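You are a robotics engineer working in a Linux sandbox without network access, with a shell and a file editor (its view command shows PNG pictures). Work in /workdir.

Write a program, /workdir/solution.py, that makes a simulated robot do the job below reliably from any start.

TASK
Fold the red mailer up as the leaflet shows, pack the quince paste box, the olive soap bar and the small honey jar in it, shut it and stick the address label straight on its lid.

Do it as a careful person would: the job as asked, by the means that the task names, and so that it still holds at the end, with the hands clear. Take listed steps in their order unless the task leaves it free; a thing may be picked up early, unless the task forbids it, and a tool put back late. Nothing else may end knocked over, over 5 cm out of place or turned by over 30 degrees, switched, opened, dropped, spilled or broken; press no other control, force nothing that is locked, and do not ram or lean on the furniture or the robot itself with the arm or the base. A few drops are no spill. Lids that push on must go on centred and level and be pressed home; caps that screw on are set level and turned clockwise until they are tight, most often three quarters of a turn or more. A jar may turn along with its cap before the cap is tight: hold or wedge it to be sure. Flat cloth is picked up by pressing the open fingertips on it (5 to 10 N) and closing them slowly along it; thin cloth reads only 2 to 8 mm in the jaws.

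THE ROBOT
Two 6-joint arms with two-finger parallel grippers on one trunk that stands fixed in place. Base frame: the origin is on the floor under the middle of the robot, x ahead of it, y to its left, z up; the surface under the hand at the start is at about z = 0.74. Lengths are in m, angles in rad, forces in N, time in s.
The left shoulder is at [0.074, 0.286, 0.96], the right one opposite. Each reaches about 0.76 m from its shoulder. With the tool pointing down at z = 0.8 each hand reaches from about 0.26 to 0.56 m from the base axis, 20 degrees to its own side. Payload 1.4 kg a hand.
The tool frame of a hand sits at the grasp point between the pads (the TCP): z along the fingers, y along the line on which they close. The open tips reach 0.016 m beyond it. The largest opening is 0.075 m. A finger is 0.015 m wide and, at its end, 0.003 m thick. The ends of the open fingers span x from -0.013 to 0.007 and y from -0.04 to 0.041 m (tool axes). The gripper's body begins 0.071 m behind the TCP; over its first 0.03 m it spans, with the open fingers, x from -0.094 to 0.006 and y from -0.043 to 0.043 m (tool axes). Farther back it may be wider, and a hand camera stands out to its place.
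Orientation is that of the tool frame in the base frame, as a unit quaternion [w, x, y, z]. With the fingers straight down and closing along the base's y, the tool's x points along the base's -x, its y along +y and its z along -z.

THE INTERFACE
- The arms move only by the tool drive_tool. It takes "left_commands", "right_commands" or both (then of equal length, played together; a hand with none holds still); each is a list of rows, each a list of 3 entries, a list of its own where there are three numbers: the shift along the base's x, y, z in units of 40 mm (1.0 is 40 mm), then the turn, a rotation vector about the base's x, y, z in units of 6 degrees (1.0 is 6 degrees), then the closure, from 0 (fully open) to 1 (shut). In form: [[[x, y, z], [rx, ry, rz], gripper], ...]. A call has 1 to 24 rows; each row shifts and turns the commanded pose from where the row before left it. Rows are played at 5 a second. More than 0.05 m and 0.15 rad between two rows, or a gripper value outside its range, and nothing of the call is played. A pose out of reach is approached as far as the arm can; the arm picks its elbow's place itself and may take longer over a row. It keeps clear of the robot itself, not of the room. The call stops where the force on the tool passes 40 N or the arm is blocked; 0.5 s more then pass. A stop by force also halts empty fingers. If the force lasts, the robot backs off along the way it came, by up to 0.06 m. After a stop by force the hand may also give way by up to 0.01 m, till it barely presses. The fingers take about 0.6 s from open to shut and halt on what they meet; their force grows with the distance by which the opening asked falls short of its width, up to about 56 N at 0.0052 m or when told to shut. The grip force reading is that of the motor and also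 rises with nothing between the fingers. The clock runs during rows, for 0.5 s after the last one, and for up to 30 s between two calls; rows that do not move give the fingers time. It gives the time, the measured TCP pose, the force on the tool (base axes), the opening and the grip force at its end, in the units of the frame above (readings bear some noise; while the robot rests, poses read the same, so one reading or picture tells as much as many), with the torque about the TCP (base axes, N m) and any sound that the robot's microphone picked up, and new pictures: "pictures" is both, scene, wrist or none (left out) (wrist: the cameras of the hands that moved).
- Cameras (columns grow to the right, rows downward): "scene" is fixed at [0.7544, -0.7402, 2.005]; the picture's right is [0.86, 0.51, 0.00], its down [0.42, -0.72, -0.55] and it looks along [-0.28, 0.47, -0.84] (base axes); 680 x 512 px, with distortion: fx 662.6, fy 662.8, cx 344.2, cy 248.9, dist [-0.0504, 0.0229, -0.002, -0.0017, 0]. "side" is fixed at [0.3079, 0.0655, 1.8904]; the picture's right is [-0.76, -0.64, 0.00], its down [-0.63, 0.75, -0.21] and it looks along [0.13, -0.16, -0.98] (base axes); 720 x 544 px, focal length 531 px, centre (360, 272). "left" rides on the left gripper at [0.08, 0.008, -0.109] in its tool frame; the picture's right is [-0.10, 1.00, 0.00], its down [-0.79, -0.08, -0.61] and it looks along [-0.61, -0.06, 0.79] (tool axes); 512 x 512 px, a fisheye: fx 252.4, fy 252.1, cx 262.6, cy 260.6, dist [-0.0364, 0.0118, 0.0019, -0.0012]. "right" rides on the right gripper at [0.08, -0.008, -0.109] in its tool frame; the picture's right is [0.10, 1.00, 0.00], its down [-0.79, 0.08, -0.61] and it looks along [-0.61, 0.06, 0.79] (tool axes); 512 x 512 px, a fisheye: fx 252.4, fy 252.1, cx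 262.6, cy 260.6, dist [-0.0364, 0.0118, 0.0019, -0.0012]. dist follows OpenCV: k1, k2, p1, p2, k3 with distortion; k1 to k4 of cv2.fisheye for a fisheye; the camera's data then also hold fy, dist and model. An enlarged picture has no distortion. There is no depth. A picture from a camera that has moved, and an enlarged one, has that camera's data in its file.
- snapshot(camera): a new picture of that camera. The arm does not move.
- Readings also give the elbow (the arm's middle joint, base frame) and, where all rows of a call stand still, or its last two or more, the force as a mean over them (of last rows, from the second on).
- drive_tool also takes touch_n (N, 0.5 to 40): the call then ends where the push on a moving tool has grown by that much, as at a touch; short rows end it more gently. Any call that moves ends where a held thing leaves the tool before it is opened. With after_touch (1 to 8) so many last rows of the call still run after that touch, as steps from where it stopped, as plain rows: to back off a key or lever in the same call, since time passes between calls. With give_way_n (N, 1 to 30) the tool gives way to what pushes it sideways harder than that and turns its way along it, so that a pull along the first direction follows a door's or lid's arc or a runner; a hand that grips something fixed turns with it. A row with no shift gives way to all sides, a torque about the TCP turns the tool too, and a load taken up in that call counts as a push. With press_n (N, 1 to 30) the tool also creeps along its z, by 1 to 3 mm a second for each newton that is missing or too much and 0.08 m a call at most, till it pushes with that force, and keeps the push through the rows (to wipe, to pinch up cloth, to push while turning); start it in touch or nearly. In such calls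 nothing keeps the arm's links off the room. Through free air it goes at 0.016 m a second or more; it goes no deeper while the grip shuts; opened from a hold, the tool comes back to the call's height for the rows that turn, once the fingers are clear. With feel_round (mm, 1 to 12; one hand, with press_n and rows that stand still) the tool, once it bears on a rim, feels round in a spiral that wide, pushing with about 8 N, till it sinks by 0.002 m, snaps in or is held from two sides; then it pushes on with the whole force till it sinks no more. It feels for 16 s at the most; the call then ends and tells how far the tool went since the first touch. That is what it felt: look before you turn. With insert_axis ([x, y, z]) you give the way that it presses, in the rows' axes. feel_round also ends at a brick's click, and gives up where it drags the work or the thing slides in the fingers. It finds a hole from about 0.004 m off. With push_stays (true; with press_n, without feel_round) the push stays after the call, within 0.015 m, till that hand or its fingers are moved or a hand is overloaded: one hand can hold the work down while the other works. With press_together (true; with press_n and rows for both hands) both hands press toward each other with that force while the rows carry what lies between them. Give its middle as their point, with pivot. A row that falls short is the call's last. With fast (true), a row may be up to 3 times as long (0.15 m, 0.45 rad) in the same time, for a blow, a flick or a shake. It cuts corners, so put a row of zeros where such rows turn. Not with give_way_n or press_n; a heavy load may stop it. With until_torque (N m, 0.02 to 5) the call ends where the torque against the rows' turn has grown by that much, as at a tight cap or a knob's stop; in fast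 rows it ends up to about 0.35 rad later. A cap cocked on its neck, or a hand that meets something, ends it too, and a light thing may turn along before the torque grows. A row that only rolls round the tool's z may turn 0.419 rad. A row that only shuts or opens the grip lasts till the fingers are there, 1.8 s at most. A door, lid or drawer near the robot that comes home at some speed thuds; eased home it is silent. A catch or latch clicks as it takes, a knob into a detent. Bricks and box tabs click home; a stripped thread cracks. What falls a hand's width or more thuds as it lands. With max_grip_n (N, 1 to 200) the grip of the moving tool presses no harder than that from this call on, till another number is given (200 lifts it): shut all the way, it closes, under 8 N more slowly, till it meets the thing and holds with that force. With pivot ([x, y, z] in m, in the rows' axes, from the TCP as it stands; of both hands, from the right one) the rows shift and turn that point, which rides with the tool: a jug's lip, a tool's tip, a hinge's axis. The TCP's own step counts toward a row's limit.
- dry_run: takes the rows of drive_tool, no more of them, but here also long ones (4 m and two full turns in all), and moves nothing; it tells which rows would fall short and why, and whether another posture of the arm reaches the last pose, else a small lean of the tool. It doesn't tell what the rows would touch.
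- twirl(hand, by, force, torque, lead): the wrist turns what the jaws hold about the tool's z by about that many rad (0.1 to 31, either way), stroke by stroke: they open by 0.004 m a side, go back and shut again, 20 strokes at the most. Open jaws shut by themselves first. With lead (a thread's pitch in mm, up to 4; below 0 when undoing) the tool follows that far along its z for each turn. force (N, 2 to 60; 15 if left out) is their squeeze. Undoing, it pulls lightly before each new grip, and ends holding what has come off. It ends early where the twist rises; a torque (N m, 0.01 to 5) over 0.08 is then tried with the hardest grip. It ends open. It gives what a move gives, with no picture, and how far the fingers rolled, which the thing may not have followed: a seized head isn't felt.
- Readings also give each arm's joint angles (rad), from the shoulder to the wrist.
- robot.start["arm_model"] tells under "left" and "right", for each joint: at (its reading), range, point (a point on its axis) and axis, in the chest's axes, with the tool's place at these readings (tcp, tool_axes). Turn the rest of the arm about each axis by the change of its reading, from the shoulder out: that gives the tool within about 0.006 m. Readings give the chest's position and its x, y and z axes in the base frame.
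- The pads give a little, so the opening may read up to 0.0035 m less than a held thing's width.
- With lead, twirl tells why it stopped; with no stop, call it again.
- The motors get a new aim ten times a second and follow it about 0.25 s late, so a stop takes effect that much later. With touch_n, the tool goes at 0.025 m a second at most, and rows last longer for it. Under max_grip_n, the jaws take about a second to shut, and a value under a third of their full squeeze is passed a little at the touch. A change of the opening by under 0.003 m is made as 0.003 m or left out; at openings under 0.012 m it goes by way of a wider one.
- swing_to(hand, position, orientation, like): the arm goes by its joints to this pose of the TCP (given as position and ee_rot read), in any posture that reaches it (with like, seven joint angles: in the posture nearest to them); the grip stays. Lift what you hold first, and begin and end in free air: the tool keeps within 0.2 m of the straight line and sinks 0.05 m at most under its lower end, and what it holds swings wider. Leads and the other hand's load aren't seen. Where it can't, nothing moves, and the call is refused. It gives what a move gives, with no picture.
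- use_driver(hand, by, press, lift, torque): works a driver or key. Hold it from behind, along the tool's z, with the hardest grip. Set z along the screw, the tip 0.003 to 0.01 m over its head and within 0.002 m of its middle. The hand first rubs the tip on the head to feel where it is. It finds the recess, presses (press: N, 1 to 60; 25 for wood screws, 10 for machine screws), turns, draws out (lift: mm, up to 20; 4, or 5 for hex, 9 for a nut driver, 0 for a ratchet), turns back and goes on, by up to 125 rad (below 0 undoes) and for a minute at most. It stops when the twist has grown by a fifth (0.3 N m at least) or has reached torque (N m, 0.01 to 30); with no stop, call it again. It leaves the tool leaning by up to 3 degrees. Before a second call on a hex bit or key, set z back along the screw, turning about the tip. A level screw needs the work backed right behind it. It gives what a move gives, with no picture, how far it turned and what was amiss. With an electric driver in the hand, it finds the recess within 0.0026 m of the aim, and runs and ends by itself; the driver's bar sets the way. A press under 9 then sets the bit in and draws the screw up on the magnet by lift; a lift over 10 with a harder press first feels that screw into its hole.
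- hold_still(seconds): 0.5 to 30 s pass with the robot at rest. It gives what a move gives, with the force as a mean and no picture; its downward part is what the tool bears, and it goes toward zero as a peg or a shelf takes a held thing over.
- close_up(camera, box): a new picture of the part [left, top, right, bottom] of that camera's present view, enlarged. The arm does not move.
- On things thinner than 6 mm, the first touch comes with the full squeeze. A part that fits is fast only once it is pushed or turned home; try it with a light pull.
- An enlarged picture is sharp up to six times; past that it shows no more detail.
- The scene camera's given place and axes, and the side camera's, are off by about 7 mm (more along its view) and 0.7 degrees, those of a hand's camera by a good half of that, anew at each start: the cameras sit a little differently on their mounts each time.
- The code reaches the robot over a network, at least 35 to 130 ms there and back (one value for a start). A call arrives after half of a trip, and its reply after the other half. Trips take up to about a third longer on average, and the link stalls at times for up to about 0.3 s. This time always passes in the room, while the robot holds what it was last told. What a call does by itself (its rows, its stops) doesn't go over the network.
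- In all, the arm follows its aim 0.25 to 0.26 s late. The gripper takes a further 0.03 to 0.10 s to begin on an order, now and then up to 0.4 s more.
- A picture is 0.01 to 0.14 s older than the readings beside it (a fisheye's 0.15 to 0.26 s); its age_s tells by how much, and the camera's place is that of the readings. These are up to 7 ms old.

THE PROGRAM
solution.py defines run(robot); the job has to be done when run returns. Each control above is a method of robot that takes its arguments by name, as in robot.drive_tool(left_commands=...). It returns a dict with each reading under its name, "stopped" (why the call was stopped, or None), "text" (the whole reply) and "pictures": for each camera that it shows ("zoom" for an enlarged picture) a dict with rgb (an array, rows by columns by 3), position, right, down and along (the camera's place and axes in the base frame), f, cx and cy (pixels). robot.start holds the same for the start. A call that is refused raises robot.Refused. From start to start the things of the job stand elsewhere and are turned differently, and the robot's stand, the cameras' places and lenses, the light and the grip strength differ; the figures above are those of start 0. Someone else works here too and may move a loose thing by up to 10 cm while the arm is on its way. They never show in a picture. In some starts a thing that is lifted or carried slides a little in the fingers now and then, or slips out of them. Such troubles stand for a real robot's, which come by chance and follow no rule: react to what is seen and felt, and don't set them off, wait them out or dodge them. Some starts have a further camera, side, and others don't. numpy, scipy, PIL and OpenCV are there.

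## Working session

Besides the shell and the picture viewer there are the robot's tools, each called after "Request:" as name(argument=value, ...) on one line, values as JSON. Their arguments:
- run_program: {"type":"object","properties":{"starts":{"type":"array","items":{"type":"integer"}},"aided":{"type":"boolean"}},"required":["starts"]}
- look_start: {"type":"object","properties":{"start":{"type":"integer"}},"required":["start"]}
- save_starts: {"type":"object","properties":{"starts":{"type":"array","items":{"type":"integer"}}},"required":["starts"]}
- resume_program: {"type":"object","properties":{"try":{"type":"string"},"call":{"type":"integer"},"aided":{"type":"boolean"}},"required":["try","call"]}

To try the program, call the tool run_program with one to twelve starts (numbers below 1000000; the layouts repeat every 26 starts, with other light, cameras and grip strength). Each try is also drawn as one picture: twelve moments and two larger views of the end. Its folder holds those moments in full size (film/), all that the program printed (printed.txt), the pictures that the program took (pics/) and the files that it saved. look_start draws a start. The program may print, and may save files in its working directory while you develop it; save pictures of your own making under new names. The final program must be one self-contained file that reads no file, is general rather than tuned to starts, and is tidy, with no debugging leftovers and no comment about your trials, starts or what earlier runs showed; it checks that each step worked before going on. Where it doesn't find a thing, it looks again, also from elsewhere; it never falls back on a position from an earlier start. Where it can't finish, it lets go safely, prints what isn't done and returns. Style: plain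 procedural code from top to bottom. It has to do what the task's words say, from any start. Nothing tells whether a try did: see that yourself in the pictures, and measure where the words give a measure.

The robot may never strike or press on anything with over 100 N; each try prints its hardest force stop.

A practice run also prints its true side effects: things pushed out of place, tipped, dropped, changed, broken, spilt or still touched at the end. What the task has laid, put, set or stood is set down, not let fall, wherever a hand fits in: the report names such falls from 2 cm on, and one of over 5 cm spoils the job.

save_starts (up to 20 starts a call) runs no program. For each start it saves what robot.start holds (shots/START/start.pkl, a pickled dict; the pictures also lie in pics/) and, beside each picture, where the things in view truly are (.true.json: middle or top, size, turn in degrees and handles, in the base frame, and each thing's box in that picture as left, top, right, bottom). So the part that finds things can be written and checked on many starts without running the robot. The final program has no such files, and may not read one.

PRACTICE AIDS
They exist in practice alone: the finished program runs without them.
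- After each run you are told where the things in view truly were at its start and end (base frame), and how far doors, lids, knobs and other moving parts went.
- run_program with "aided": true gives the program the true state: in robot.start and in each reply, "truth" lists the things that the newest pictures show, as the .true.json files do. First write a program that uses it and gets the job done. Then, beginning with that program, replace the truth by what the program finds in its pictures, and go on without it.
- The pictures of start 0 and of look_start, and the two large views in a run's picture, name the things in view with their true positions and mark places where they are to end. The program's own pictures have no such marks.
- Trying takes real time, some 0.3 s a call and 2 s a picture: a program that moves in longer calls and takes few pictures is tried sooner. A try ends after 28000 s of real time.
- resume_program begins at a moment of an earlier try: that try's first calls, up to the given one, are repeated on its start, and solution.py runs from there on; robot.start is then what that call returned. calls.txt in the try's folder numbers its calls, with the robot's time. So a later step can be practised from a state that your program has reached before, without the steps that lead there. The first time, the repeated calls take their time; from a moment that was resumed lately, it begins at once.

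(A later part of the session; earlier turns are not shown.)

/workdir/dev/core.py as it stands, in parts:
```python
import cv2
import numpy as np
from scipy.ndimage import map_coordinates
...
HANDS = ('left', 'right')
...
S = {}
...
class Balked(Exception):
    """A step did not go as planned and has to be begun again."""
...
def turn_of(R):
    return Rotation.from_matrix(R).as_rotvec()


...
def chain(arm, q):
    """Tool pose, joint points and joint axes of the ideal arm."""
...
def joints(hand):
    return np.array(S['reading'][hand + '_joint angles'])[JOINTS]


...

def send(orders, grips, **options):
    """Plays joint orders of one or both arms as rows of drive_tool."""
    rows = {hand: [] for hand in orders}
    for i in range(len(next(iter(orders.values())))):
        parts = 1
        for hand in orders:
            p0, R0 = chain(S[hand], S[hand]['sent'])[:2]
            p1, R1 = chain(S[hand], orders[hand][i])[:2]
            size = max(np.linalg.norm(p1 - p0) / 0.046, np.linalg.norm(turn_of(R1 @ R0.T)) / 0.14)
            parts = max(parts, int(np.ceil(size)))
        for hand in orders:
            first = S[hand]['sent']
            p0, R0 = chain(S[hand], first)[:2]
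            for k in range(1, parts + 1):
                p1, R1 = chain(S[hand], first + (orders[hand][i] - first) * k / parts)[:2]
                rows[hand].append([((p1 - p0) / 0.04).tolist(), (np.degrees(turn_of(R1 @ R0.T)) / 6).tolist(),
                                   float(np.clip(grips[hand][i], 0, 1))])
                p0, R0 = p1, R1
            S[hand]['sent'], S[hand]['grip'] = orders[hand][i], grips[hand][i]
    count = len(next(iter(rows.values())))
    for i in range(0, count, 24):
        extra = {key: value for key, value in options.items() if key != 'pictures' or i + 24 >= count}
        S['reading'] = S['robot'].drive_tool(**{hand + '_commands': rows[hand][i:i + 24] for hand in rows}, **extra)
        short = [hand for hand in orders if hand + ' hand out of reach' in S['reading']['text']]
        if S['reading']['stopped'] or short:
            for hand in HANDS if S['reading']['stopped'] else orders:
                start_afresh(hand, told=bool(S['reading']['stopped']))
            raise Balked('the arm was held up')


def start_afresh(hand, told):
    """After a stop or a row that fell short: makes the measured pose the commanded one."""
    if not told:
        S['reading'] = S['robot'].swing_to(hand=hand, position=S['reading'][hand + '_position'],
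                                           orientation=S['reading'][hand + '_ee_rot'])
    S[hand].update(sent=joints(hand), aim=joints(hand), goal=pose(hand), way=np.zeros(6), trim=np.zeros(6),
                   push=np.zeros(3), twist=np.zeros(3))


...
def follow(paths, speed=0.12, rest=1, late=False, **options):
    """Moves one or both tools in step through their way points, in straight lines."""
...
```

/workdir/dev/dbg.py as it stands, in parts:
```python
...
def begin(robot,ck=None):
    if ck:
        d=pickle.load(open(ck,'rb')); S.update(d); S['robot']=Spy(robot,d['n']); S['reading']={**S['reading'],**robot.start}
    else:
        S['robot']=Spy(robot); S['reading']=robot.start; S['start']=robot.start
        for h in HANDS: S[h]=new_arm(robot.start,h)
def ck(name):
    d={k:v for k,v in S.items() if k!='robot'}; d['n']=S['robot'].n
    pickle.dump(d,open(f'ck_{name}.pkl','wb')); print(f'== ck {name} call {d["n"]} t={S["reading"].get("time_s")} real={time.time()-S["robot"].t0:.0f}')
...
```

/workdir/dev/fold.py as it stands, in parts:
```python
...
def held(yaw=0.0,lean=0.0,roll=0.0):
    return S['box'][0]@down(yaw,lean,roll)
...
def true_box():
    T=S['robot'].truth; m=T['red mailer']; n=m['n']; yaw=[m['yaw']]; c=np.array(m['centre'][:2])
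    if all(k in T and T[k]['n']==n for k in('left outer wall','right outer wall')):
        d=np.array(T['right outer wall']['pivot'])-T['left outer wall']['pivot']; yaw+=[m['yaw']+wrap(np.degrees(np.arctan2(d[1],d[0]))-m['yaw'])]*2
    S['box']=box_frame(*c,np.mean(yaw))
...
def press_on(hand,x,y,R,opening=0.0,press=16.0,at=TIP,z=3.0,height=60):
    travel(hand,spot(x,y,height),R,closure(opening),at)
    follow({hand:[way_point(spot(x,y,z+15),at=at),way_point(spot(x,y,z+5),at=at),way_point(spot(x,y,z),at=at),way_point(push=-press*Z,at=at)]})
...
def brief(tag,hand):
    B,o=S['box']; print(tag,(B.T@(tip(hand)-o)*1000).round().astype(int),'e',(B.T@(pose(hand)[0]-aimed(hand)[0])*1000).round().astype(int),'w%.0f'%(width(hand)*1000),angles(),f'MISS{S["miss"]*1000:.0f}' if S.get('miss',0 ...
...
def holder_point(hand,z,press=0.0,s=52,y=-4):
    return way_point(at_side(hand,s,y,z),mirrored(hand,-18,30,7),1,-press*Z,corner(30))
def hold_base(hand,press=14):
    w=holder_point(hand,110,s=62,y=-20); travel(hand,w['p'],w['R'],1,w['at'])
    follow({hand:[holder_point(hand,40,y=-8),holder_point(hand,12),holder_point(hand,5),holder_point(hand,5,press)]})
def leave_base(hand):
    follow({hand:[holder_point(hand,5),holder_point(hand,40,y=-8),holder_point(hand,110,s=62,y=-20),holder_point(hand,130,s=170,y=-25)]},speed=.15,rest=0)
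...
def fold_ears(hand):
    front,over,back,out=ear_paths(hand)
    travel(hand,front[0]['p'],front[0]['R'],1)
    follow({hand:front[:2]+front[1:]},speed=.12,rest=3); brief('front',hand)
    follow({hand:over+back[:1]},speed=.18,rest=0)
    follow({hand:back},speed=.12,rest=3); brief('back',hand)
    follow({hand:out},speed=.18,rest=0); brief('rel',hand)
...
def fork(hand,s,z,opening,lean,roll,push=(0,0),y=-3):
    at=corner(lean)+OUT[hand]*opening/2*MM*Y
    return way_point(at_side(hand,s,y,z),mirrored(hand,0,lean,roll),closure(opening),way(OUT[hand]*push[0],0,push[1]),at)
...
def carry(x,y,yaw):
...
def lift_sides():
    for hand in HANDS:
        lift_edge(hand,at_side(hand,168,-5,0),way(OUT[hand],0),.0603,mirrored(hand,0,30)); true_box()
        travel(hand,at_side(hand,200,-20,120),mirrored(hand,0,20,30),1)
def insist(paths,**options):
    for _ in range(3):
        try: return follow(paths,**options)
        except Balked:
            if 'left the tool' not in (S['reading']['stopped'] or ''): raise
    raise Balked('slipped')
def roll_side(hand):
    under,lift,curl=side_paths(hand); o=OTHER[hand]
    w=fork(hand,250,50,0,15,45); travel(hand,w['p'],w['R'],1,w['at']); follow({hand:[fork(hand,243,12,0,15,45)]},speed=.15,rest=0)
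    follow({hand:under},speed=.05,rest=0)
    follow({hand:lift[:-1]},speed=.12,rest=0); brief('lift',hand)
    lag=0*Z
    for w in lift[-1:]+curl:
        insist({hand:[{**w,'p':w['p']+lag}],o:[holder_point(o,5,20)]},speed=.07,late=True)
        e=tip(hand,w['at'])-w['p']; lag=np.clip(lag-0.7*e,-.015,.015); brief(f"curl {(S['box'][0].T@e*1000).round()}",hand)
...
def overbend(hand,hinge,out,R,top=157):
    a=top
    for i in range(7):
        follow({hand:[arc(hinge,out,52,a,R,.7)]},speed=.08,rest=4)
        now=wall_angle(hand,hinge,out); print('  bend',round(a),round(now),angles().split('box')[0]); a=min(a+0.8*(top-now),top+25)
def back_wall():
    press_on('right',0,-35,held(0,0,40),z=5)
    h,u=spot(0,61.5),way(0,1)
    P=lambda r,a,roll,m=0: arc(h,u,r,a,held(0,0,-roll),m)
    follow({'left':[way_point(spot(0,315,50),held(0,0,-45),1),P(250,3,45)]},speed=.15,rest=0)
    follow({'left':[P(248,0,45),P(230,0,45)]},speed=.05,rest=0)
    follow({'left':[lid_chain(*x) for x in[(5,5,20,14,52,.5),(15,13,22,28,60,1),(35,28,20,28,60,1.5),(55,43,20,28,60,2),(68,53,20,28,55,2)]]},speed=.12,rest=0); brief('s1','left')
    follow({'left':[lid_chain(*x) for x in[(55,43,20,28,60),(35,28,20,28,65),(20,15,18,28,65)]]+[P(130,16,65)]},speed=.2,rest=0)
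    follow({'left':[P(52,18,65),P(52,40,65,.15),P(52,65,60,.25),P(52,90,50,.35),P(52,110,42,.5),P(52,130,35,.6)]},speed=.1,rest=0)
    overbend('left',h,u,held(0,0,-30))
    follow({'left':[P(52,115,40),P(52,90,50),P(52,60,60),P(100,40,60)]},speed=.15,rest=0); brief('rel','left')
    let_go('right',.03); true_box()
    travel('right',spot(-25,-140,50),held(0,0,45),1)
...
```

Request:
resume_program(try="027_start6", call=57, aided=true)

```text
start 6: the program ran to its end; ended at 246 s after 66 calls; force stops 0; side effects: none; picture: runs/045_start6/film.png
truly, at the start (base frame, m): red mailer middle [0.38, -0.051, 0.741], turned -84.0 degrees; quince paste box middle [0.555, 0.309, 0.749], turned 170.0 degrees; red mailer inside top [0.384, -0.051, 0.743], turned -84.0 degrees; olive soap bar middle [0.338, 0.341, 0.749], turned 68.0 degrees; small honey jar middle [0.404, -0.472, 0.759], turned -104.0 degrees; address label middle [0.532, -0.446, 0.815], turned -114.0 degrees; red mailer left front ear middle [0.276, 0.062, 0.741], turned to -0.0 degrees (shut 90.0, open 0.0); red mailer right inner wall middle [0.4, -0.249, 0.741], turned to 0.0 degrees (shut 90.0, open 0.0); red mailer right wall top middle [0.397, -0.215, 0.741], turned to 0.0 degrees (shut 90.0, open 0.0); red mailer right outer wall middle [0.393, -0.18, 0.741], turned to 0.0 degrees (shut 90.0, open 0.0); red mailer right front ear middle [0.301, -0.182, 0.741], turned to -0.0 degrees (shut 90.0, open 0.0); red mailer left outer wall middle [0.367, 0.078, 0.741], turned to 0.0 degrees (shut 90.0, open 0.0); red mailer left wall top middle [0.363, 0.113, 0.741], turned to 0.0 degrees (shut 90.0, open 0.0); red mailer left inner wall middle [0.36, 0.147, 0.741], turned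 to 0.0 degrees (shut 90.0, open 0.0); red mailer front wall middle [0.288, -0.06, 0.741], turned to 0.0 degrees (shut 90.0, open 0.0); red mailer right back ear middle [0.484, -0.163, 0.741], turned to 0.0 degrees (shut 90.0, open 0.0)
truly, at the end (base frame, m): red mailer middle [0.47, 0.03, 0.742], turned -90.0 degrees; quince paste box middle [0.555, 0.309, 0.749], turned 170.0 degrees; red mailer inside top [0.474, 0.03, 0.743], turned -90.0 degrees; olive soap bar middle [0.338, 0.341, 0.749], turned 68.0 degrees; small honey jar middle [0.404, -0.472, 0.759], turned -104.0 degrees; address label middle [0.532, -0.446, 0.815], turned -114.0 degrees; red mailer right inner wall middle [0.471, -0.168, 0.75], turned to 16.8 degrees (shut 90.0, open 0.0); red mailer right wall top middle [0.471, -0.135, 0.742], turned to -0.5 degrees (shut 90.0, open 0.0); red mailer right outer wall middle [0.47, -0.1, 0.742], turned to 0.0 degrees (shut 90.0, open 0.0); red mailer right front ear middle [0.393, -0.089, 0.771], turned to -30.2 degrees (shut 90.0, open 0.0); red mailer right back ear middle [0.552, -0.086, 0.769], turned to -37.2 degrees (shut 90.0, open 0.0); red mailer left inner wall middle [0.468, 0.228, 0.75], turned to 16.5 degrees (shut 90.0, open 0.0); red mailer left wall top middle [0.468, 0.195, 0.742], turned to -0.1 degrees (shut 90.0, open 0.0); red mailer left front ear middle [0.391, 0.148, 0.771], turned to -30.2 degrees (shut 90.0, open 0.0); red mailer left lid wing middle [0.559, 0.141, 0.861], turned to 0.1 degrees (shut 90.0, open 0.0); red mailer left outer wall middle [0.469, 0.16, 0.742], turned to 0.1 degrees (shut 90.0, open 0.0)
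truly, parts that move: red mailer left front ear turns from 90 (shut) to 0 (open) degrees: -0 at the start, -61.7 to -0 on the way, -30.2 at the end; red mailer right inner wall turns from 90 (shut) to 0 (open) degrees: 0 at the start, -0.1 to 41.3 on the way, 16.8 at the end; red mailer right wall top turns from 90 (shut) to 0 (open) degrees: 0 at the start, -0.5 to 0.2 on the way, -0.5 at the end; red mailer right outer wall turns from 90 (shut) to 0 (open) degrees: 0 at the start, -0.1 to 0.8 on the way, 0 at the end; red mailer right front ear turns from 90 (shut) to 0 (open) degrees: -0 at the start, -61.7 to -0 on the way, -30.2 at the end; red mailer left outer wall turns from 90 (shut) to 0 (open) degrees: 0 at the start, -0.1 to 0.1 on the way, 0.1 at the end; red mailer left wall top turns from 90 (shut) to 0 (open) degrees: 0 at the start, -0.1 to 2.3 on the way, -0.1 at the end; red mailer left inner wall turns from 90 (shut) to 0 (open) degrees: 0 at the start, 0 to 39.7 on the way, 16.5 at the end
s1 [ -6   2 183] e [-6 -3 -1] w0 F=16 B=102 lid=10 tk=19 box[402, -54, 741] y-2 t0 
  bend 157 149 F=16 B=146 lb=-26 rb=-26 lid=-15 tk=7 
  bend 163 156 F=16 B=153 lb=-49 rb=-49 lid=-23 tk=6 
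  bend 164 161 F=16 B=158 lb=-69 rb=-69 lid=-30 tk=9 
  bend 161 161 F=16 B=158 lb=-70 rb=-70 lid=-30 tk=9 
  bend 157 161 F=16 B=158 lb=-70 rb=-70 lid=-30 tk=9 
  bend 154 161 F=16 B=158 lb=-70 rb=-70 lid=-29 tk=9 
  bend 151 160 F=16 B=158 lb=-70 rb=-70 lid=-29 tk=10 
rel [  5 142  58] e [ 5  1 -4] w0 F=16 B=140 lb=-39 lid=-10 tk=26 box[402, -54, 741] y-2 t0 
== ck c call 74 t=156.1 real=45
hold [-42  25   4] e [-9  3 -2] w0 F=16 B=81 lb=-36 rb=-37 lid=-14 box[402, -49, 742] y-3 t0 
  bend 157 156 F=148 B=81 lf=-29 rf=-29 lb=-36 lid=-14 
  bend 158 161 F=154 B=81 lf=-52 rf=-52 lb=-36 lid=-14 
  bend 154 164 F=156 B=81 lf=-62 rf=-62 lb=-36 lid=-14 
  bend 149 161 F=153 B=81 lf=-55 rf=-55 lb=-36 lid=-14 
  bend 146 159 F=151 B=81 lf=-49 rf=-49 lb=-36 lid=-14 
  bend 144 159 F=150 B=81 lf=-48 rf=-48 lb=-36 lid=-14 
  bend 142 158 F=150 B=81 lf=-45 rf=-45 lb=-36 lid=-14 
rel [ -20 -114   87] e [4 2 1] w0 F=88 B=81 lf=-30 rf=-30 lb=-36 lid=-14 box[402, -49, 742] y-3 t0 
== ck d call 89 t=184.7 real=76
pinch [ -2 -59  26] e [-2  2 -7] w3 F=89 B=81 lf=-30 rf=-30 lb=-36 lid=-14 box[403, -45, 742] y-3 t0 
turned [ -1 -59  35] e [-1  2  2] w3 F=86 B=82 lf=-30 rf=-30 lb=-34 RO=1 lid=-14 box[468, 29, 748] y-89 t4 
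rolled [-182    2   24] e [ 4  0 -3] w60 F=86 B=83 lf=-30 lb=-34 LT=2 LI=40 lid=-13 box[468, 29, 742] y-89 t0 
rolled [187  -2  23] e [ 1 -4 -4] w57 lf=-30 rf=-30 rb=-37 LI=17 RI=41 box[469, 22, 742] y-89 t0 
  !! call 123 stopped stopped in row 9 (right hand): the held thing left the tool; the commanded pose is now the measured one
  File "solution.py", line 8, in run
    carry(.465,.03,-90); lift_sides(); ck('e')
                         ~~~~~~~~~~^^
  File "/workdir/dev/fold.py", line 190, in lift_sides
    lift_edge(hand,at_side(hand,168,-5,0),way(OUT[hand],0),.0603,mirrored(hand,0,30)); true_box()
    ~~~~~~~~~^^^^^^^^^^^^^^^^^^^^^^^^^^^^^^^^^^^^^^^^^^^^^^^^^^^^^^^^^^^^^^^^^^^^^^^^
 Balked('the arm was held up')
```

```bash
cd /workdir; python3 - <<'E'
s=open('dev/core.py').read()
a=s.index('def send('); b=s.index('def start_afresh')
s=s[:a]+'''def send(orders, grips, carrying=False, **options):
    """Plays joint orders of one or both arms as rows of drive_tool."""
    aims, rows = {hand: [] for hand in orders}, {hand: [] for hand in orders}
    for i in range(len(next(iter(orders.values())))):
        parts = 1
        for hand in orders:
            p0, R0 = chain(S[hand], S[hand]['sent'])[:2]
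            p1, R1 = chain(S[hand], orders[hand][i])[:2]
            size = max(np.linalg.norm(p1 - p0) / 0.046, np.linalg.norm(turn_of(R1 @ R0.T)) / 0.14)
            parts = max(parts, int(np.ceil(size)))
        for hand in orders:
            p0, R0 = chain(S[hand], S[hand]['sent'])[:2]
            for q in np.linspace(S[hand]['sent'], orders[hand][i], parts + 1)[1:]:
                p1, R1 = chain(S[hand], q)[:2]
                aims[hand].append(q)
                rows[hand].append([((p1 - p0) / 0.04).tolist(), (np.degrees(turn_of(R1 @ R0.T)) / 6).tolist(),
                                   float(np.clip(grips[hand][i], 0, 1))])
                p0, R0 = p1, R1
            S[hand]['sent'], S[hand]['grip'] = orders[hand][i], grips[hand][i]
    count = len(next(iter(rows.values())))
    for i in range(0, count, 24):
        extra = {key: value for key, value in options.items() if key != 'pictures' or i + 24 >= count}
        S['reading'] = S['robot'].drive_tool(**{hand + '_commands': rows[hand][i:i + 24] for hand in rows}, **extra)
        stop = S['reading']['stopped'] or ''
        if 'left the tool' in stop and not carrying:
            row = re.search(r'row (\\d+)', stop)
            done = min(i + (int(row[1]) if row else 24), count - 1)
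            orders = {hand: aims[hand][done:] if hand in aims else [S[hand]['sent']] * (count - done) for hand in HANDS}
            grips = {hand: [r[2] for r in rows[hand][done:]] if hand in rows else [S[hand]['grip']] * (count - done)
                     for hand in HANDS}
            for hand in HANDS:
                S[hand]['sent'] = joints(hand)
            return send(orders, grips, **options)
        if stop or any(hand + ' hand out of reach' in S['reading']['text'] for hand in orders):
            for hand in HANDS if stop else orders:
                start_afresh(hand, told=bool(stop))
            raise Balked('the arm was held up')


'''+s[b:]
s=s.replace("import cv2\n","import re\n\nimport cv2\n")
open('dev/core.py','w').write(s)
s=open('dev/fold.py').read()
a=s.index('def insist'); b=s.index('def roll_side'); s=s[:a]+s[b:]
s=s.replace("insist({hand:[{**w,'p':w['p']+lag}],o:[holder_point(o,5,20)]},speed=.07,late=True)","follow({hand:[{**w,'p':w['p']+lag}]},speed=.07,late=True)")
s=s.replace("a=min(a+0.8*(top-now),top+25)","a=min(a+0.6*max(0,top+4-now),top+20)").replace("press_on('right',0,-35,held(0,0,40),z=5)","press_on('right',0,-37,held(0,0,45),z=5)")
open('dev/fold.py','w').write(s)
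E
cat > solution.py <<'E'
import sys
sys.path.insert(0,'/workdir/dev')
from fold import *
@main
def run(robot):
    begin(robot,'/workdir/runs/045_start6/ck_d.pkl'); true_box()
    carry(.465,.03,-90); lift_sides(); ck('e')
    hold_base('right'); true_box(); fold_ears('left'); leave_base('right')
    hold_base('left',press=20); true_box(); fold_ears('right'); true_box()
    ck('f')
    hand='right'; roll_side(hand)
    ck('g')
    follow({hand:[fork(hand,91,28,9,25,4,(-4,0))]},speed=.05,rest=3,pictures='wrist'); brief('pinch',hand)
E
```

```text
(no output)
```

Request:
resume_program(try="045_start6", call=89, aided=true)

```text
start 6: the program ran to its end; ended at 323 s after 65 calls; force stops 0; side effects: fp box is still touched; fp box right side is still touched; fp box right inner is still touched; picture: runs/046_start6/film.png
truly, at the start (base frame, m): red mailer middle [0.38, -0.051, 0.741], turned -84.0 degrees; quince paste box middle [0.555, 0.309, 0.749], turned 170.0 degrees; red mailer inside top [0.384, -0.051, 0.743], turned -84.0 degrees; olive soap bar middle [0.338, 0.341, 0.749], turned 68.0 degrees; small honey jar middle [0.404, -0.472, 0.759], turned -104.0 degrees; address label middle [0.532, -0.446, 0.815], turned -114.0 degrees; red mailer left front ear middle [0.276, 0.062, 0.741], turned to -0.0 degrees (shut 90.0, open 0.0); red mailer right inner wall middle [0.4, -0.249, 0.741], turned to 0.0 degrees (shut 90.0, open 0.0); red mailer right wall top middle [0.397, -0.215, 0.741], turned to 0.0 degrees (shut 90.0, open 0.0); red mailer right outer wall middle [0.393, -0.18, 0.741], turned to 0.0 degrees (shut 90.0, open 0.0); red mailer right front ear middle [0.301, -0.182, 0.741], turned to -0.0 degrees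 (shut 90.0, open 0.0); red mailer left outer wall middle [0.367, 0.078, 0.741], turned to 0.0 degrees (shut 90.0, open 0.0); red mailer left wall top middle [0.363, 0.113, 0.741], turned to 0.0 degrees (shut 90.0, open 0.0); red mailer left inner wall middle [0.36, 0.147, 0.741], turned to 0.0 degrees (shut 90.0, open 0.0); red mailer front wall middle [0.288, -0.06, 0.741], turned to 0.0 degrees (shut 90.0, open 0.0); red mailer right back ear middle [0.484, -0.163, 0.741], turned to 0.0 degrees (shut 90.0, open 0.0)
truly, at the end (base frame, m): red mailer middle [0.467, 0.033, 0.741], turned -90.0 degrees; quince paste box middle [0.555, 0.309, 0.749], turned 170.0 degrees; red mailer inside top [0.471, 0.033, 0.743], turned -90.0 degrees; olive soap bar middle [0.338, 0.341, 0.749], turned 68.0 degrees; small honey jar middle [0.404, -0.472, 0.759], turned -104.0 degrees; address label middle [0.532, -0.446, 0.815], turned -114.0 degrees; red mailer right wall top middle [0.468, -0.065, 0.808], turned to 24.3 degrees (shut 90.0, open 0.0); red mailer right inner wall middle [0.467, -0.041, 0.789], turned to 110.3 degrees (shut 90.0, open 0.0); red mailer right outer wall middle [0.468, -0.066, 0.773], turned to 89.4 degrees (shut 90.0, open 0.0); red mailer right front ear middle [0.425, -0.063, 0.778], turned to 89.4 degrees (shut 90.0, open 0.0); red mailer right back ear middle [0.51, -0.062, 0.778], turned to 89.4 degrees (shut 90.0, open 0.0); red mailer left front ear middle [0.423, 0.132, 0.778], turned to 81.2 degrees (shut 90.0, open 0.0); red mailer left back ear middle [0.51, 0.133, 0.778], turned to 78.8 degrees (shut 90.0, open 0.0); red mailer left outer wall middle [0.466, 0.163, 0.742], turned to 0.0 degrees (shut 90.0, open 0.0); red mailer front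 wall middle [0.397, 0.032, 0.772], turned to 75.0 degrees (shut 90.0, open 0.0); red mailer back wall middle [0.537, 0.033, 0.772], turned to 74.7 degrees (shut 90.0, open 0.0)
truly, parts that move: red mailer left front ear turns from 90 (shut) to 0 (open) degrees: -0 at the start, -61.7 to 155.2 on the way, 81.2 at the end; red mailer right inner wall turns from 90 (shut) to 0 (open) degrees: 0 at the start, 0 to 110.3 on the way, 110.3 at the end; red mailer right wall top turns from 90 (shut) to 0 (open) degrees: 0 at the start, -0.4 to 41.4 on the way, 24.3 at the end; red mailer right outer wall turns from 90 (shut) to 0 (open) degrees: 0 at the start, -0.1 to 94.4 on the way, 89.4 at the end; red mailer right front ear turns from 90 (shut) to 0 (open) degrees: -0 at the start, -61.7 to 154.1 on the way, 89.4 at the end; red mailer left outer wall turns from 90 (shut) to 0 (open) degrees: 0 at the start, 0 to 0 on the way, 0 at the end; red mailer left wall top turns from 90 (shut) to 0 (open) degrees: 0 at the start, 0 to 0.2 on the way, 0 at the end; red mailer left inner wall turns from 90 (shut) to 0 (open) degrees: 0 at the start, -0.1 to 0.1 on the way, 0.1 at the end
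pinch [  2 -63  39] e [ 2 -2  6] w3 F=90 B=81 lf=-30 rf=-30 lb=-36 lid=-14 box[402, -48, 742] y-3 t0 
turned [  4 -61  36] e [3 0 3] w3 F=90 B=82 lf=-30 rf=-30 lb=-36 lid=-14 box[466, 29, 742] y-90 t0 
rolled [-175   -2   15] e [ 10  -4 -12] w33 F=88 B=82 lf=-30 lb=-36 lid=-14 box[466, 31, 742] y-90 t0 
rolled [187  -4  23] e [ 1 -6 -4] w57 lf=-30 rf=-30 rb=-37 RI=42 box[466, 26, 742] y-90 t0 
  !! call 123 stopped stopped in row 9 (right hand): the held thing left the tool; the commanded pose is now the measured one
== ck e call 126 t=251.5 real=69
front [-65 -43  29] e [ 2 -3  0] w0 F=80 B=81 lf=155 rf=-30 lb=-36 rb=-37 box[467, 33, 741] y-90 t0 
back [-65  42  24] e [-2 -3 -5] w0 F=80 B=81 lf=81 rf=-30 lb=152 box[467, 33, 741] y-90 t0 
rel [-203    9   98] e [-3  9  3] w0 F=80 B=81 rf=-30 rb=-37 box[467, 33, 741] y-90 t0 
front [ 66 -42  30] e [ 0 -1  1] w0 F=75 B=81 lf=81 rf=154 lb=79 rb=-37 box[467, 33, 741] y-90 t0 
back [66 47 28] e [2 2 0] w0 F=75 B=74 lf=81 rf=81 lb=79 rb=146 box[467, 33, 741] y-90 t0 
rel [202   5  91] e [ 2  5 -4] w0 F=75 B=74 lf=81 rf=81 lb=79 RI=16 box[467, 33, 741] y-90 t0 
== ck f call 141 t=301.8 real=131
lift [122   7 111] e [-4  2  5] w0 F=75 B=74 lf=81 rf=81 lb=79 rb=80 RO=63 RT=10 RI=33 box[467, 33, 741] y-90 t0 
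curl [-1. -2. -4.] [145   2  79] e [-1 -2 -3] w64 F=75 B=74 lf=81 rf=82 lb=79 rb=82 RO=67 RT=7 RI=28 box[467, 33, 741] y-90 t0 
curl [ 3. -2. -6.] [110   2  76] e [ 2 -3 -8] w64 F=75 B=74 lf=81 rf=88 lb=79 rb=88 RO=86 RT=6 RI=26 box[467, 33, 741] y-90 t0 
curl [ 1. -2. -4.] [85  1 70] e [  3  -5 -10] w64 F=75 B=74 lf=81 rf=106 lb=79 rb=105 RO=94 RT=12 RI=36 box[467, 33, 741] y-90 t0 
curl [ 2. -2. -1.] [81  2 65] e [  4  -6 -10] w61 F=75 B=74 lf=81 rf=106 lb=79 rb=106 RO=94 RT=23 RI=45 box[467, 33, 741] y-90 t0 
curl [-0. -1.  3.] [77  3 59] e [ 3 -6 -7] w56 F=75 B=74 lf=81 rf=105 lb=79 rb=105 RO=94 RT=40 RI=51 box[467, 33, 741] y-90 t0 
curl [-5.  0.  7.] [76  5 53] e [-1 -6 -1] w46 F=75 B=74 lf=81 rf=100 lb=79 rb=100 RO=93 RT=41 RI=69 box[467, 33, 741] y-90 t0 
curl [-5.  1. 15.] [81  5 50] e [-5 -5 11] w33 F=74 B=74 lf=81 rf=95 lb=79 rb=95 RO=92 RT=30 RI=97 box[467, 33, 741] y-90 t0 
curl [-11.  -2.  19.] [81  3 50] e [-14  -7  26] w29 F=75 B=74 lf=81 rf=92 lb=79 rb=92 RO=90 RT=25 RI=107 box[467, 33, 741] y-90 t0 
== ck g call 153 t=321.3 real=162
pinch [85  5 49] e [-10   1  18] w27 F=75 B=75 lf=81 rf=89 lb=79 rb=89 RO=89 RT=24 RI=110 box[467, 33, 741] y-90 t0
```

```bash
cd /workdir; ls; ls runs | tail -8; wc -l dev/*.py
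```

```text
dev
geo.py
ov.py
pics
runs
shots
solution.py
start0
039_start6
040_start6
041_start6
042_start6
043_start6
044_start6
045_start6
046_start6
   19 dev/b1.py
  298 dev/core.py
   54 dev/dbg.py
   30 dev/exp_carry.py
   23 dev/exp_walls.py
   38 dev/exp_walls2.py
  234 dev/fold.py
   25 dev/g1.py
   13 dev/g2.py
   15 dev/g3.py
   19 dev/g4.py
   23 dev/g5.py
   91 dev/geom.py
   32 dev/kin.py
   28 dev/lay.py
    8 dev/lg.py
    9 dev/mont.py
   35 dev/rb.py
    7 dev/rect.py
   20 dev/t1.py
   17 dev/t2.py
   17 dev/t3.py
   15 dev/t4.py
   33 dev/t5.py
   21 dev/t6.py
   16 dev/t7.py
   57 dev/t8.py
   12 dev/t9.py
   58 dev/vis.py
 1267 total
```

```bash
cd /workdir; cat dev/core.py
```

```text
import re

import cv2
import numpy as np
from scipy.ndimage import map_coordinates
from scipy.optimize import least_squares
from scipy.spatial.transform import Rotation

HANDS = ('left', 'right')
TABLE = 0.74
X, Y, Z = np.eye(3)
S = {}


class Trouble(Exception):
    """The job cannot go on."""


class Balked(Exception):
    """A step did not go as planned and has to be begun again."""


# ---------------------------------------------------------------- geometry

def vec(*parts):
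    return np.array(parts, float)


def unit(v):
    return np.asarray(v, float) / np.linalg.norm(v)


def cross(a, b):
    return np.stack([a[..., 1] * b[..., 2] - a[..., 2] * b[..., 1],
                     a[..., 2] * b[..., 0] - a[..., 0] * b[..., 2],
                     a[..., 0] * b[..., 1] - a[..., 1] * b[..., 0]], -1)


def turn(v):
    """Rotation matrix of a rotation vector."""
    return cv2.Rodrigues(np.asarray(v, float))[0]


def turn_of(R):
    return Rotation.from_matrix(R).as_rotvec()


def about(axis, degrees):
    return turn(np.asarray(axis, float) * np.radians(degrees))


def nearest_rotation(M):
    u, _, vt = np.linalg.svd(M)
    return u @ vt


def wrap(degrees, period=360.0):
    return (degrees + period / 2) % period - period / 2


def tool_axes(along, closing):
    """Tool orientation with the fingers along one direction, closing along another."""
    z = unit(along)
    y = unit(closing - z * (z @ closing))
    return np.column_stack([cross(y, z), y, z])


def down(yaw=0.0, lean=0.0, roll=0.0):
    """Fingers down, the back of the hand toward yaw; lean swings the tips that way, roll to its left."""
    return about(Z, yaw) @ about(X, roll) @ about(Y, -lean) @ np.diag([-1.0, 1.0, -1.0])


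# ---------------------------------------------------------------- arm model

JOINTS = [0, 1, 3, 4, 5, 6]
STIFFNESS = vec(80, 80, 80, 10, 10, 10)
BACKLASH = vec(3.6, 1.6, 1.1, 3.9, 4.0, 4.0) * 1e-3
SAG = vec(0, 0.5, 0, 8.0, 8.0, 0) * 1e-3
LAG_UP = vec(6.5, 23, 12.5, 18, 16, 15) * 1e-3
LAG_DOWN = vec(3.5, 20.5, 21, 14, 15, 14) * 1e-3


def new_arm(start, hand):
    model, chest = start['arm_model'][hand], np.array(start['chest position'])
    axes = np.array(model['axis'])[JOINTS]
    low, high = np.array(model['range'])[JOINTS].T
    arm = dict(hand=hand, at=np.array(model['at'])[JOINTS], low=low, high=high,
               points=np.array(model['point'])[JOINTS] + chest,
               axes=axes / np.linalg.norm(axes, axis=1)[:, None],
               tcp=np.array(model['tcp']) + chest, R=nearest_rotation(np.array(model['tool_axes']).T),
               errors=np.zeros(18), way=np.zeros(6), trim=np.zeros(6), grip=0.0, push=np.zeros(3), twist=np.zeros(3),
               lag_up=LAG_UP.copy(), lag_down=LAG_DOWN.copy())
    arm['aim'] = np.array(start[hand + '_joint angles'])[JOINTS]
    arm['sent'] = arm['aim'].copy()
    arm['goal'] = chain(arm, arm['aim'])[:2]
    return arm


def chain(arm, q):
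    """Tool pose, joint points and joint axes of the ideal arm."""
    R, t = np.eye(3), np.zeros(3)
    points, axes = np.empty((6, 3)), np.empty((6, 3))
    for i in range(6):
        points[i], axes[i] = R @ arm['points'][i] + t, R @ arm['axes'][i]
        R = R @ turn(arm['axes'][i] * (q[i] - arm['at'][i]))
        t = points[i] - R @ arm['points'][i]
    return R @ arm['tcp'] + t, R @ arm['R'], points, axes


def true_chain(arm, q, way=None, errors=None):
    """The same for the real arm, with its joint offsets, backlash, sag and mounting error."""
    errors = arm['errors'] if errors is None else errors
    way = arm['way'] if way is None else way
    p, R, points, axes = chain(arm, q)
    weight = (axes * cross(p + R @ vec(-0.044, 0, -0.1) - points, -9.0 * Z)).sum(1)
    p, R, points, axes = chain(arm, q + errors[:6] - BACKLASH * way + SAG * weight)
    B, foot = turn(errors[6:9]), arm['points'][0]
    shift = foot + errors[9:12] - B @ foot
    return B @ p + shift, B @ R, points @ B.T + shift, axes @ B.T


def solve_joints(arm, p, R, seed=None):
    """Joint readings at which the real tool has this pose, and by how far it is missed."""
    q = (arm['aim'] if seed is None else seed).copy()
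    for _ in range(30):
        at, axes_now, points, axes = true_chain(arm, q)
        miss = np.r_[p - at, 0.1 * turn_of(R @ axes_now.T)]
        if np.linalg.norm(miss) < 1e-4:
            break
        J = np.vstack([cross(axes, at - points).T, 0.1 * axes.T])
        free = np.ones(6, bool)
        for _ in range(2):
            step = free * (J.T @ np.linalg.solve((J * free) @ J.T + 2e-5 * np.eye(6), miss))
            free &= ~(((q <= arm['low'] + 0.0301) & (step < 0)) | ((q >= arm['high'] - 0.0301) & (step > 0)))
        moved = np.clip(q + step * min(1.0, 0.4 / (np.abs(step).max() + 1e-9)), arm['low'] + 0.03, arm['high'] - 0.03)
        if np.abs(moved - q).max() < 1e-4:
            break
        q = moved
    return q, np.linalg.norm(miss)


def joints(hand):
    return np.array(S['reading'][hand + '_joint angles'])[JOINTS]


def pose(hand):
    """Where the tool really is."""
    return true_chain(S[hand], joints(hand))[:2]


def aimed(hand):
    """Where the tool was last told to be."""
    return S[hand]['goal']


def width(hand):
    return S['reading'][hand + '_gripper_width']


def force(hand):
    return np.array(S['reading'].get(hand + '_mean force', S['reading'][hand + '_ft_force']))


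# ---------------------------------------------------------------- moving

TIP = vec(-0.002, 0, 0.014)


def order(arm, goal, push, twist):
    """Motor order that brings the tool to a pose against the joints' friction and adds a push and twist there."""
    q, miss = solve_joints(arm, *goal)
    S['miss'] = max(S.get('miss', 0), miss)
    way = np.clip(arm['way'] + (q - arm['aim']) / 0.004, -1, 1)
    arm['trim'] = arm['trim'] * np.exp(-np.abs(q - arm['aim']) / 0.1 - np.abs(way - arm['way']))
    q = q + BACKLASH * (way - arm['way'])
    arm.update(aim=q, way=way, goal=goal, push=push, twist=twist)
    p, _, points, axes = true_chain(arm, q)
    lag = way * np.where(way > 0, arm['lag_up'], arm['lag_down'])
    wanted = q + lag + arm['trim'] + (cross(axes, p - points) @ push + axes @ twist) / STIFFNESS
    return np.clip(wanted, arm['low'] + 0.002, arm['high'] - 0.002)


def send(orders, grips, carrying=False, **options):
    """Plays joint orders of one or both arms as rows of drive_tool."""
    aims, rows = {hand: [] for hand in orders}, {hand: [] for hand in orders}
    for i in range(len(next(iter(orders.values())))):
        parts = 1
        for hand in orders:
            p0, R0 = chain(S[hand], S[hand]['sent'])[:2]
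            p1, R1 = chain(S[hand], orders[hand][i])[:2]
            size = max(np.linalg.norm(p1 - p0) / 0.046, np.linalg.norm(turn_of(R1 @ R0.T)) / 0.14)
            parts = max(parts, int(np.ceil(size)))
        for hand in orders:
            p0, R0 = chain(S[hand], S[hand]['sent'])[:2]
            for q in np.linspace(S[hand]['sent'], orders[hand][i], parts + 1)[1:]:
                p1, R1 = chain(S[hand], q)[:2]
                aims[hand].append(q)
                rows[hand].append([((p1 - p0) / 0.04).tolist(), (np.degrees(turn_of(R1 @ R0.T)) / 6).tolist(),
                                   float(np.clip(grips[hand][i], 0, 1))])
                p0, R0 = p1, R1
            S[hand]['sent'], S[hand]['grip'] = orders[hand][i], grips[hand][i]
    count = len(next(iter(rows.values())))
    for i in range(0, count, 24):
        extra = {key: value for key, value in options.items() if key != 'pictures' or i + 24 >= count}
        S['reading'] = S['robot'].drive_tool(**{hand + '_commands': rows[hand][i:i + 24] for hand in rows}, **extra)
        stop = S['reading']['stopped'] or ''
        if 'left the tool' in stop and not carrying:
            row = re.search(r'row (\d+)', stop)
            done = min(i + (int(row[1]) if row else 24), count - 1)
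            orders = {hand: aims[hand][done:] if hand in aims else [S[hand]['sent']] * (count - done) for hand in HANDS}
            grips = {hand: [r[2] for r in rows[hand][done:]] if hand in rows else [S[hand]['grip']] * (count - done)
                     for hand in HANDS}
            for hand in HANDS:
                S[hand]['sent'] = joints(hand)
            return send(orders, grips, **options)
        if stop or any(hand + ' hand out of reach' in S['reading']['text'] for hand in orders):
            for hand in HANDS if stop else orders:
                start_afresh(hand, told=bool(stop))
            raise Balked('the arm was held up')


def start_afresh(hand, told):
    """After a stop or a row that fell short: makes the measured pose the commanded one."""
    if not told:
        S['reading'] = S['robot'].swing_to(hand=hand, position=S['reading'][hand + '_position'],
                                           orientation=S['reading'][hand + '_ee_rot'])
    S[hand].update(sent=joints(hand), aim=joints(hand), goal=pose(hand), way=np.zeros(6), trim=np.zeros(6),
                   push=np.zeros(3), twist=np.zeros(3))


def way_point(p=None, R=None, grip=None, push=None, at=TIP, twist=None):
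    """Brings the point at (tool axes) to p and pushes with it; what is left out stays as it is."""
    return dict(p=p, R=R, grip=grip, push=push, at=at, twist=twist)


def follow(paths, speed=0.12, rest=1, late=False, **options):
    """Moves one or both tools in step through their way points, in straight lines."""
    orders, grips = {hand: [] for hand in paths}, {hand: [] for hand in paths}
    for i in range(max(len(path) for path in paths.values())):
        legs, count = {}, 1
        for hand, path in paths.items():
            if i >= len(path):
                continue
            arm, at = S[hand], path[i]['at']
            p, R = arm['goal']
            a = dict(p=p + R @ at, R=R, grip=(grips[hand] or [arm['grip']])[-1], push=arm['push'], twist=arm['twist'])
            b = {**a, **{key: value for key, value in path[i].items() if value is not None}}
            if path[i]['push'] is not None and path[i]['twist'] is None:
                b['twist'] = cross(b['R'] @ at, b['push'])
            legs[hand] = a, b, turn_of(b['R'] @ R.T)
            size = max(np.linalg.norm(b['p'] - a['p']), 0.25 * np.linalg.norm(legs[hand][2]))
            count = max(count, int(np.ceil(max(size / (0.2 * speed), np.linalg.norm(b['push'] - a['push']) / 6) - 0.01)))
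        for t in np.arange(1, count + 1) / count:
            for hand in paths:
                if hand not in legs:
                    orders[hand].append((orders[hand] or [S[hand]['sent']])[-1])
                    grips[hand].append((grips[hand] or [S[hand]['grip']])[-1])
                    continue
                a, b, spin = legs[hand]
                now = {key: a[key] + t * (b[key] - a[key]) for key in ('p', 'grip', 'push', 'twist')}
                R = turn(t * spin) @ a['R']
                orders[hand].append(order(S[hand], (now['p'] - R @ b['at'], R), now['push'], now['twist']))
                grips[hand].append(now['grip'])
    for hand in paths:
        orders[hand] += orders[hand][-1:] * rest
        grips[hand] += grips[hand][-1:] * rest
        if late:
            grips[hand] = [S[hand]['grip']] + grips[hand][:-2] + grips[hand][-1:]
    return send(orders, grips, **options)


def move(hand, p=None, R=None, grip=None, push=None, at=TIP, **options):
    return follow({hand: [way_point(p, R, grip, push, at)]}, **options)


def settle(*hands, within=0.001, tries=3):
    """Takes out what friction has left of the error, in free air."""
    for _ in range(tries):
        orders = {}
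        for hand in hands:
            arm = S[hand]
            if np.linalg.norm(pose(hand)[0] - aimed(hand)[0]) < within:
                continue
            error = arm['aim'] - joints(hand)
            back = (np.abs(error) > 0.0025) & (error * arm['way'] < 0)
            arm['trim'] = np.where(back, 0.0, arm['trim'] + error * (error * arm['way'] >= 0))
            arm['way'] = np.where(back, np.sign(error), arm['way'])
            arm['trim'] -= back * 0.15 * arm['way'] * arm['lag_up']
            arm['aim'] = solve_joints(arm, *arm['goal'])[0]
            orders[hand] = [order(arm, arm['goal'], arm['push'], arm['twist'])] * 2
        if not orders:
            return
        send(orders, {hand: [S[hand]['grip']] * 2 for hand in orders})


def tip(hand, at=TIP):
    p, R = pose(hand)
    return p + R @ at
```

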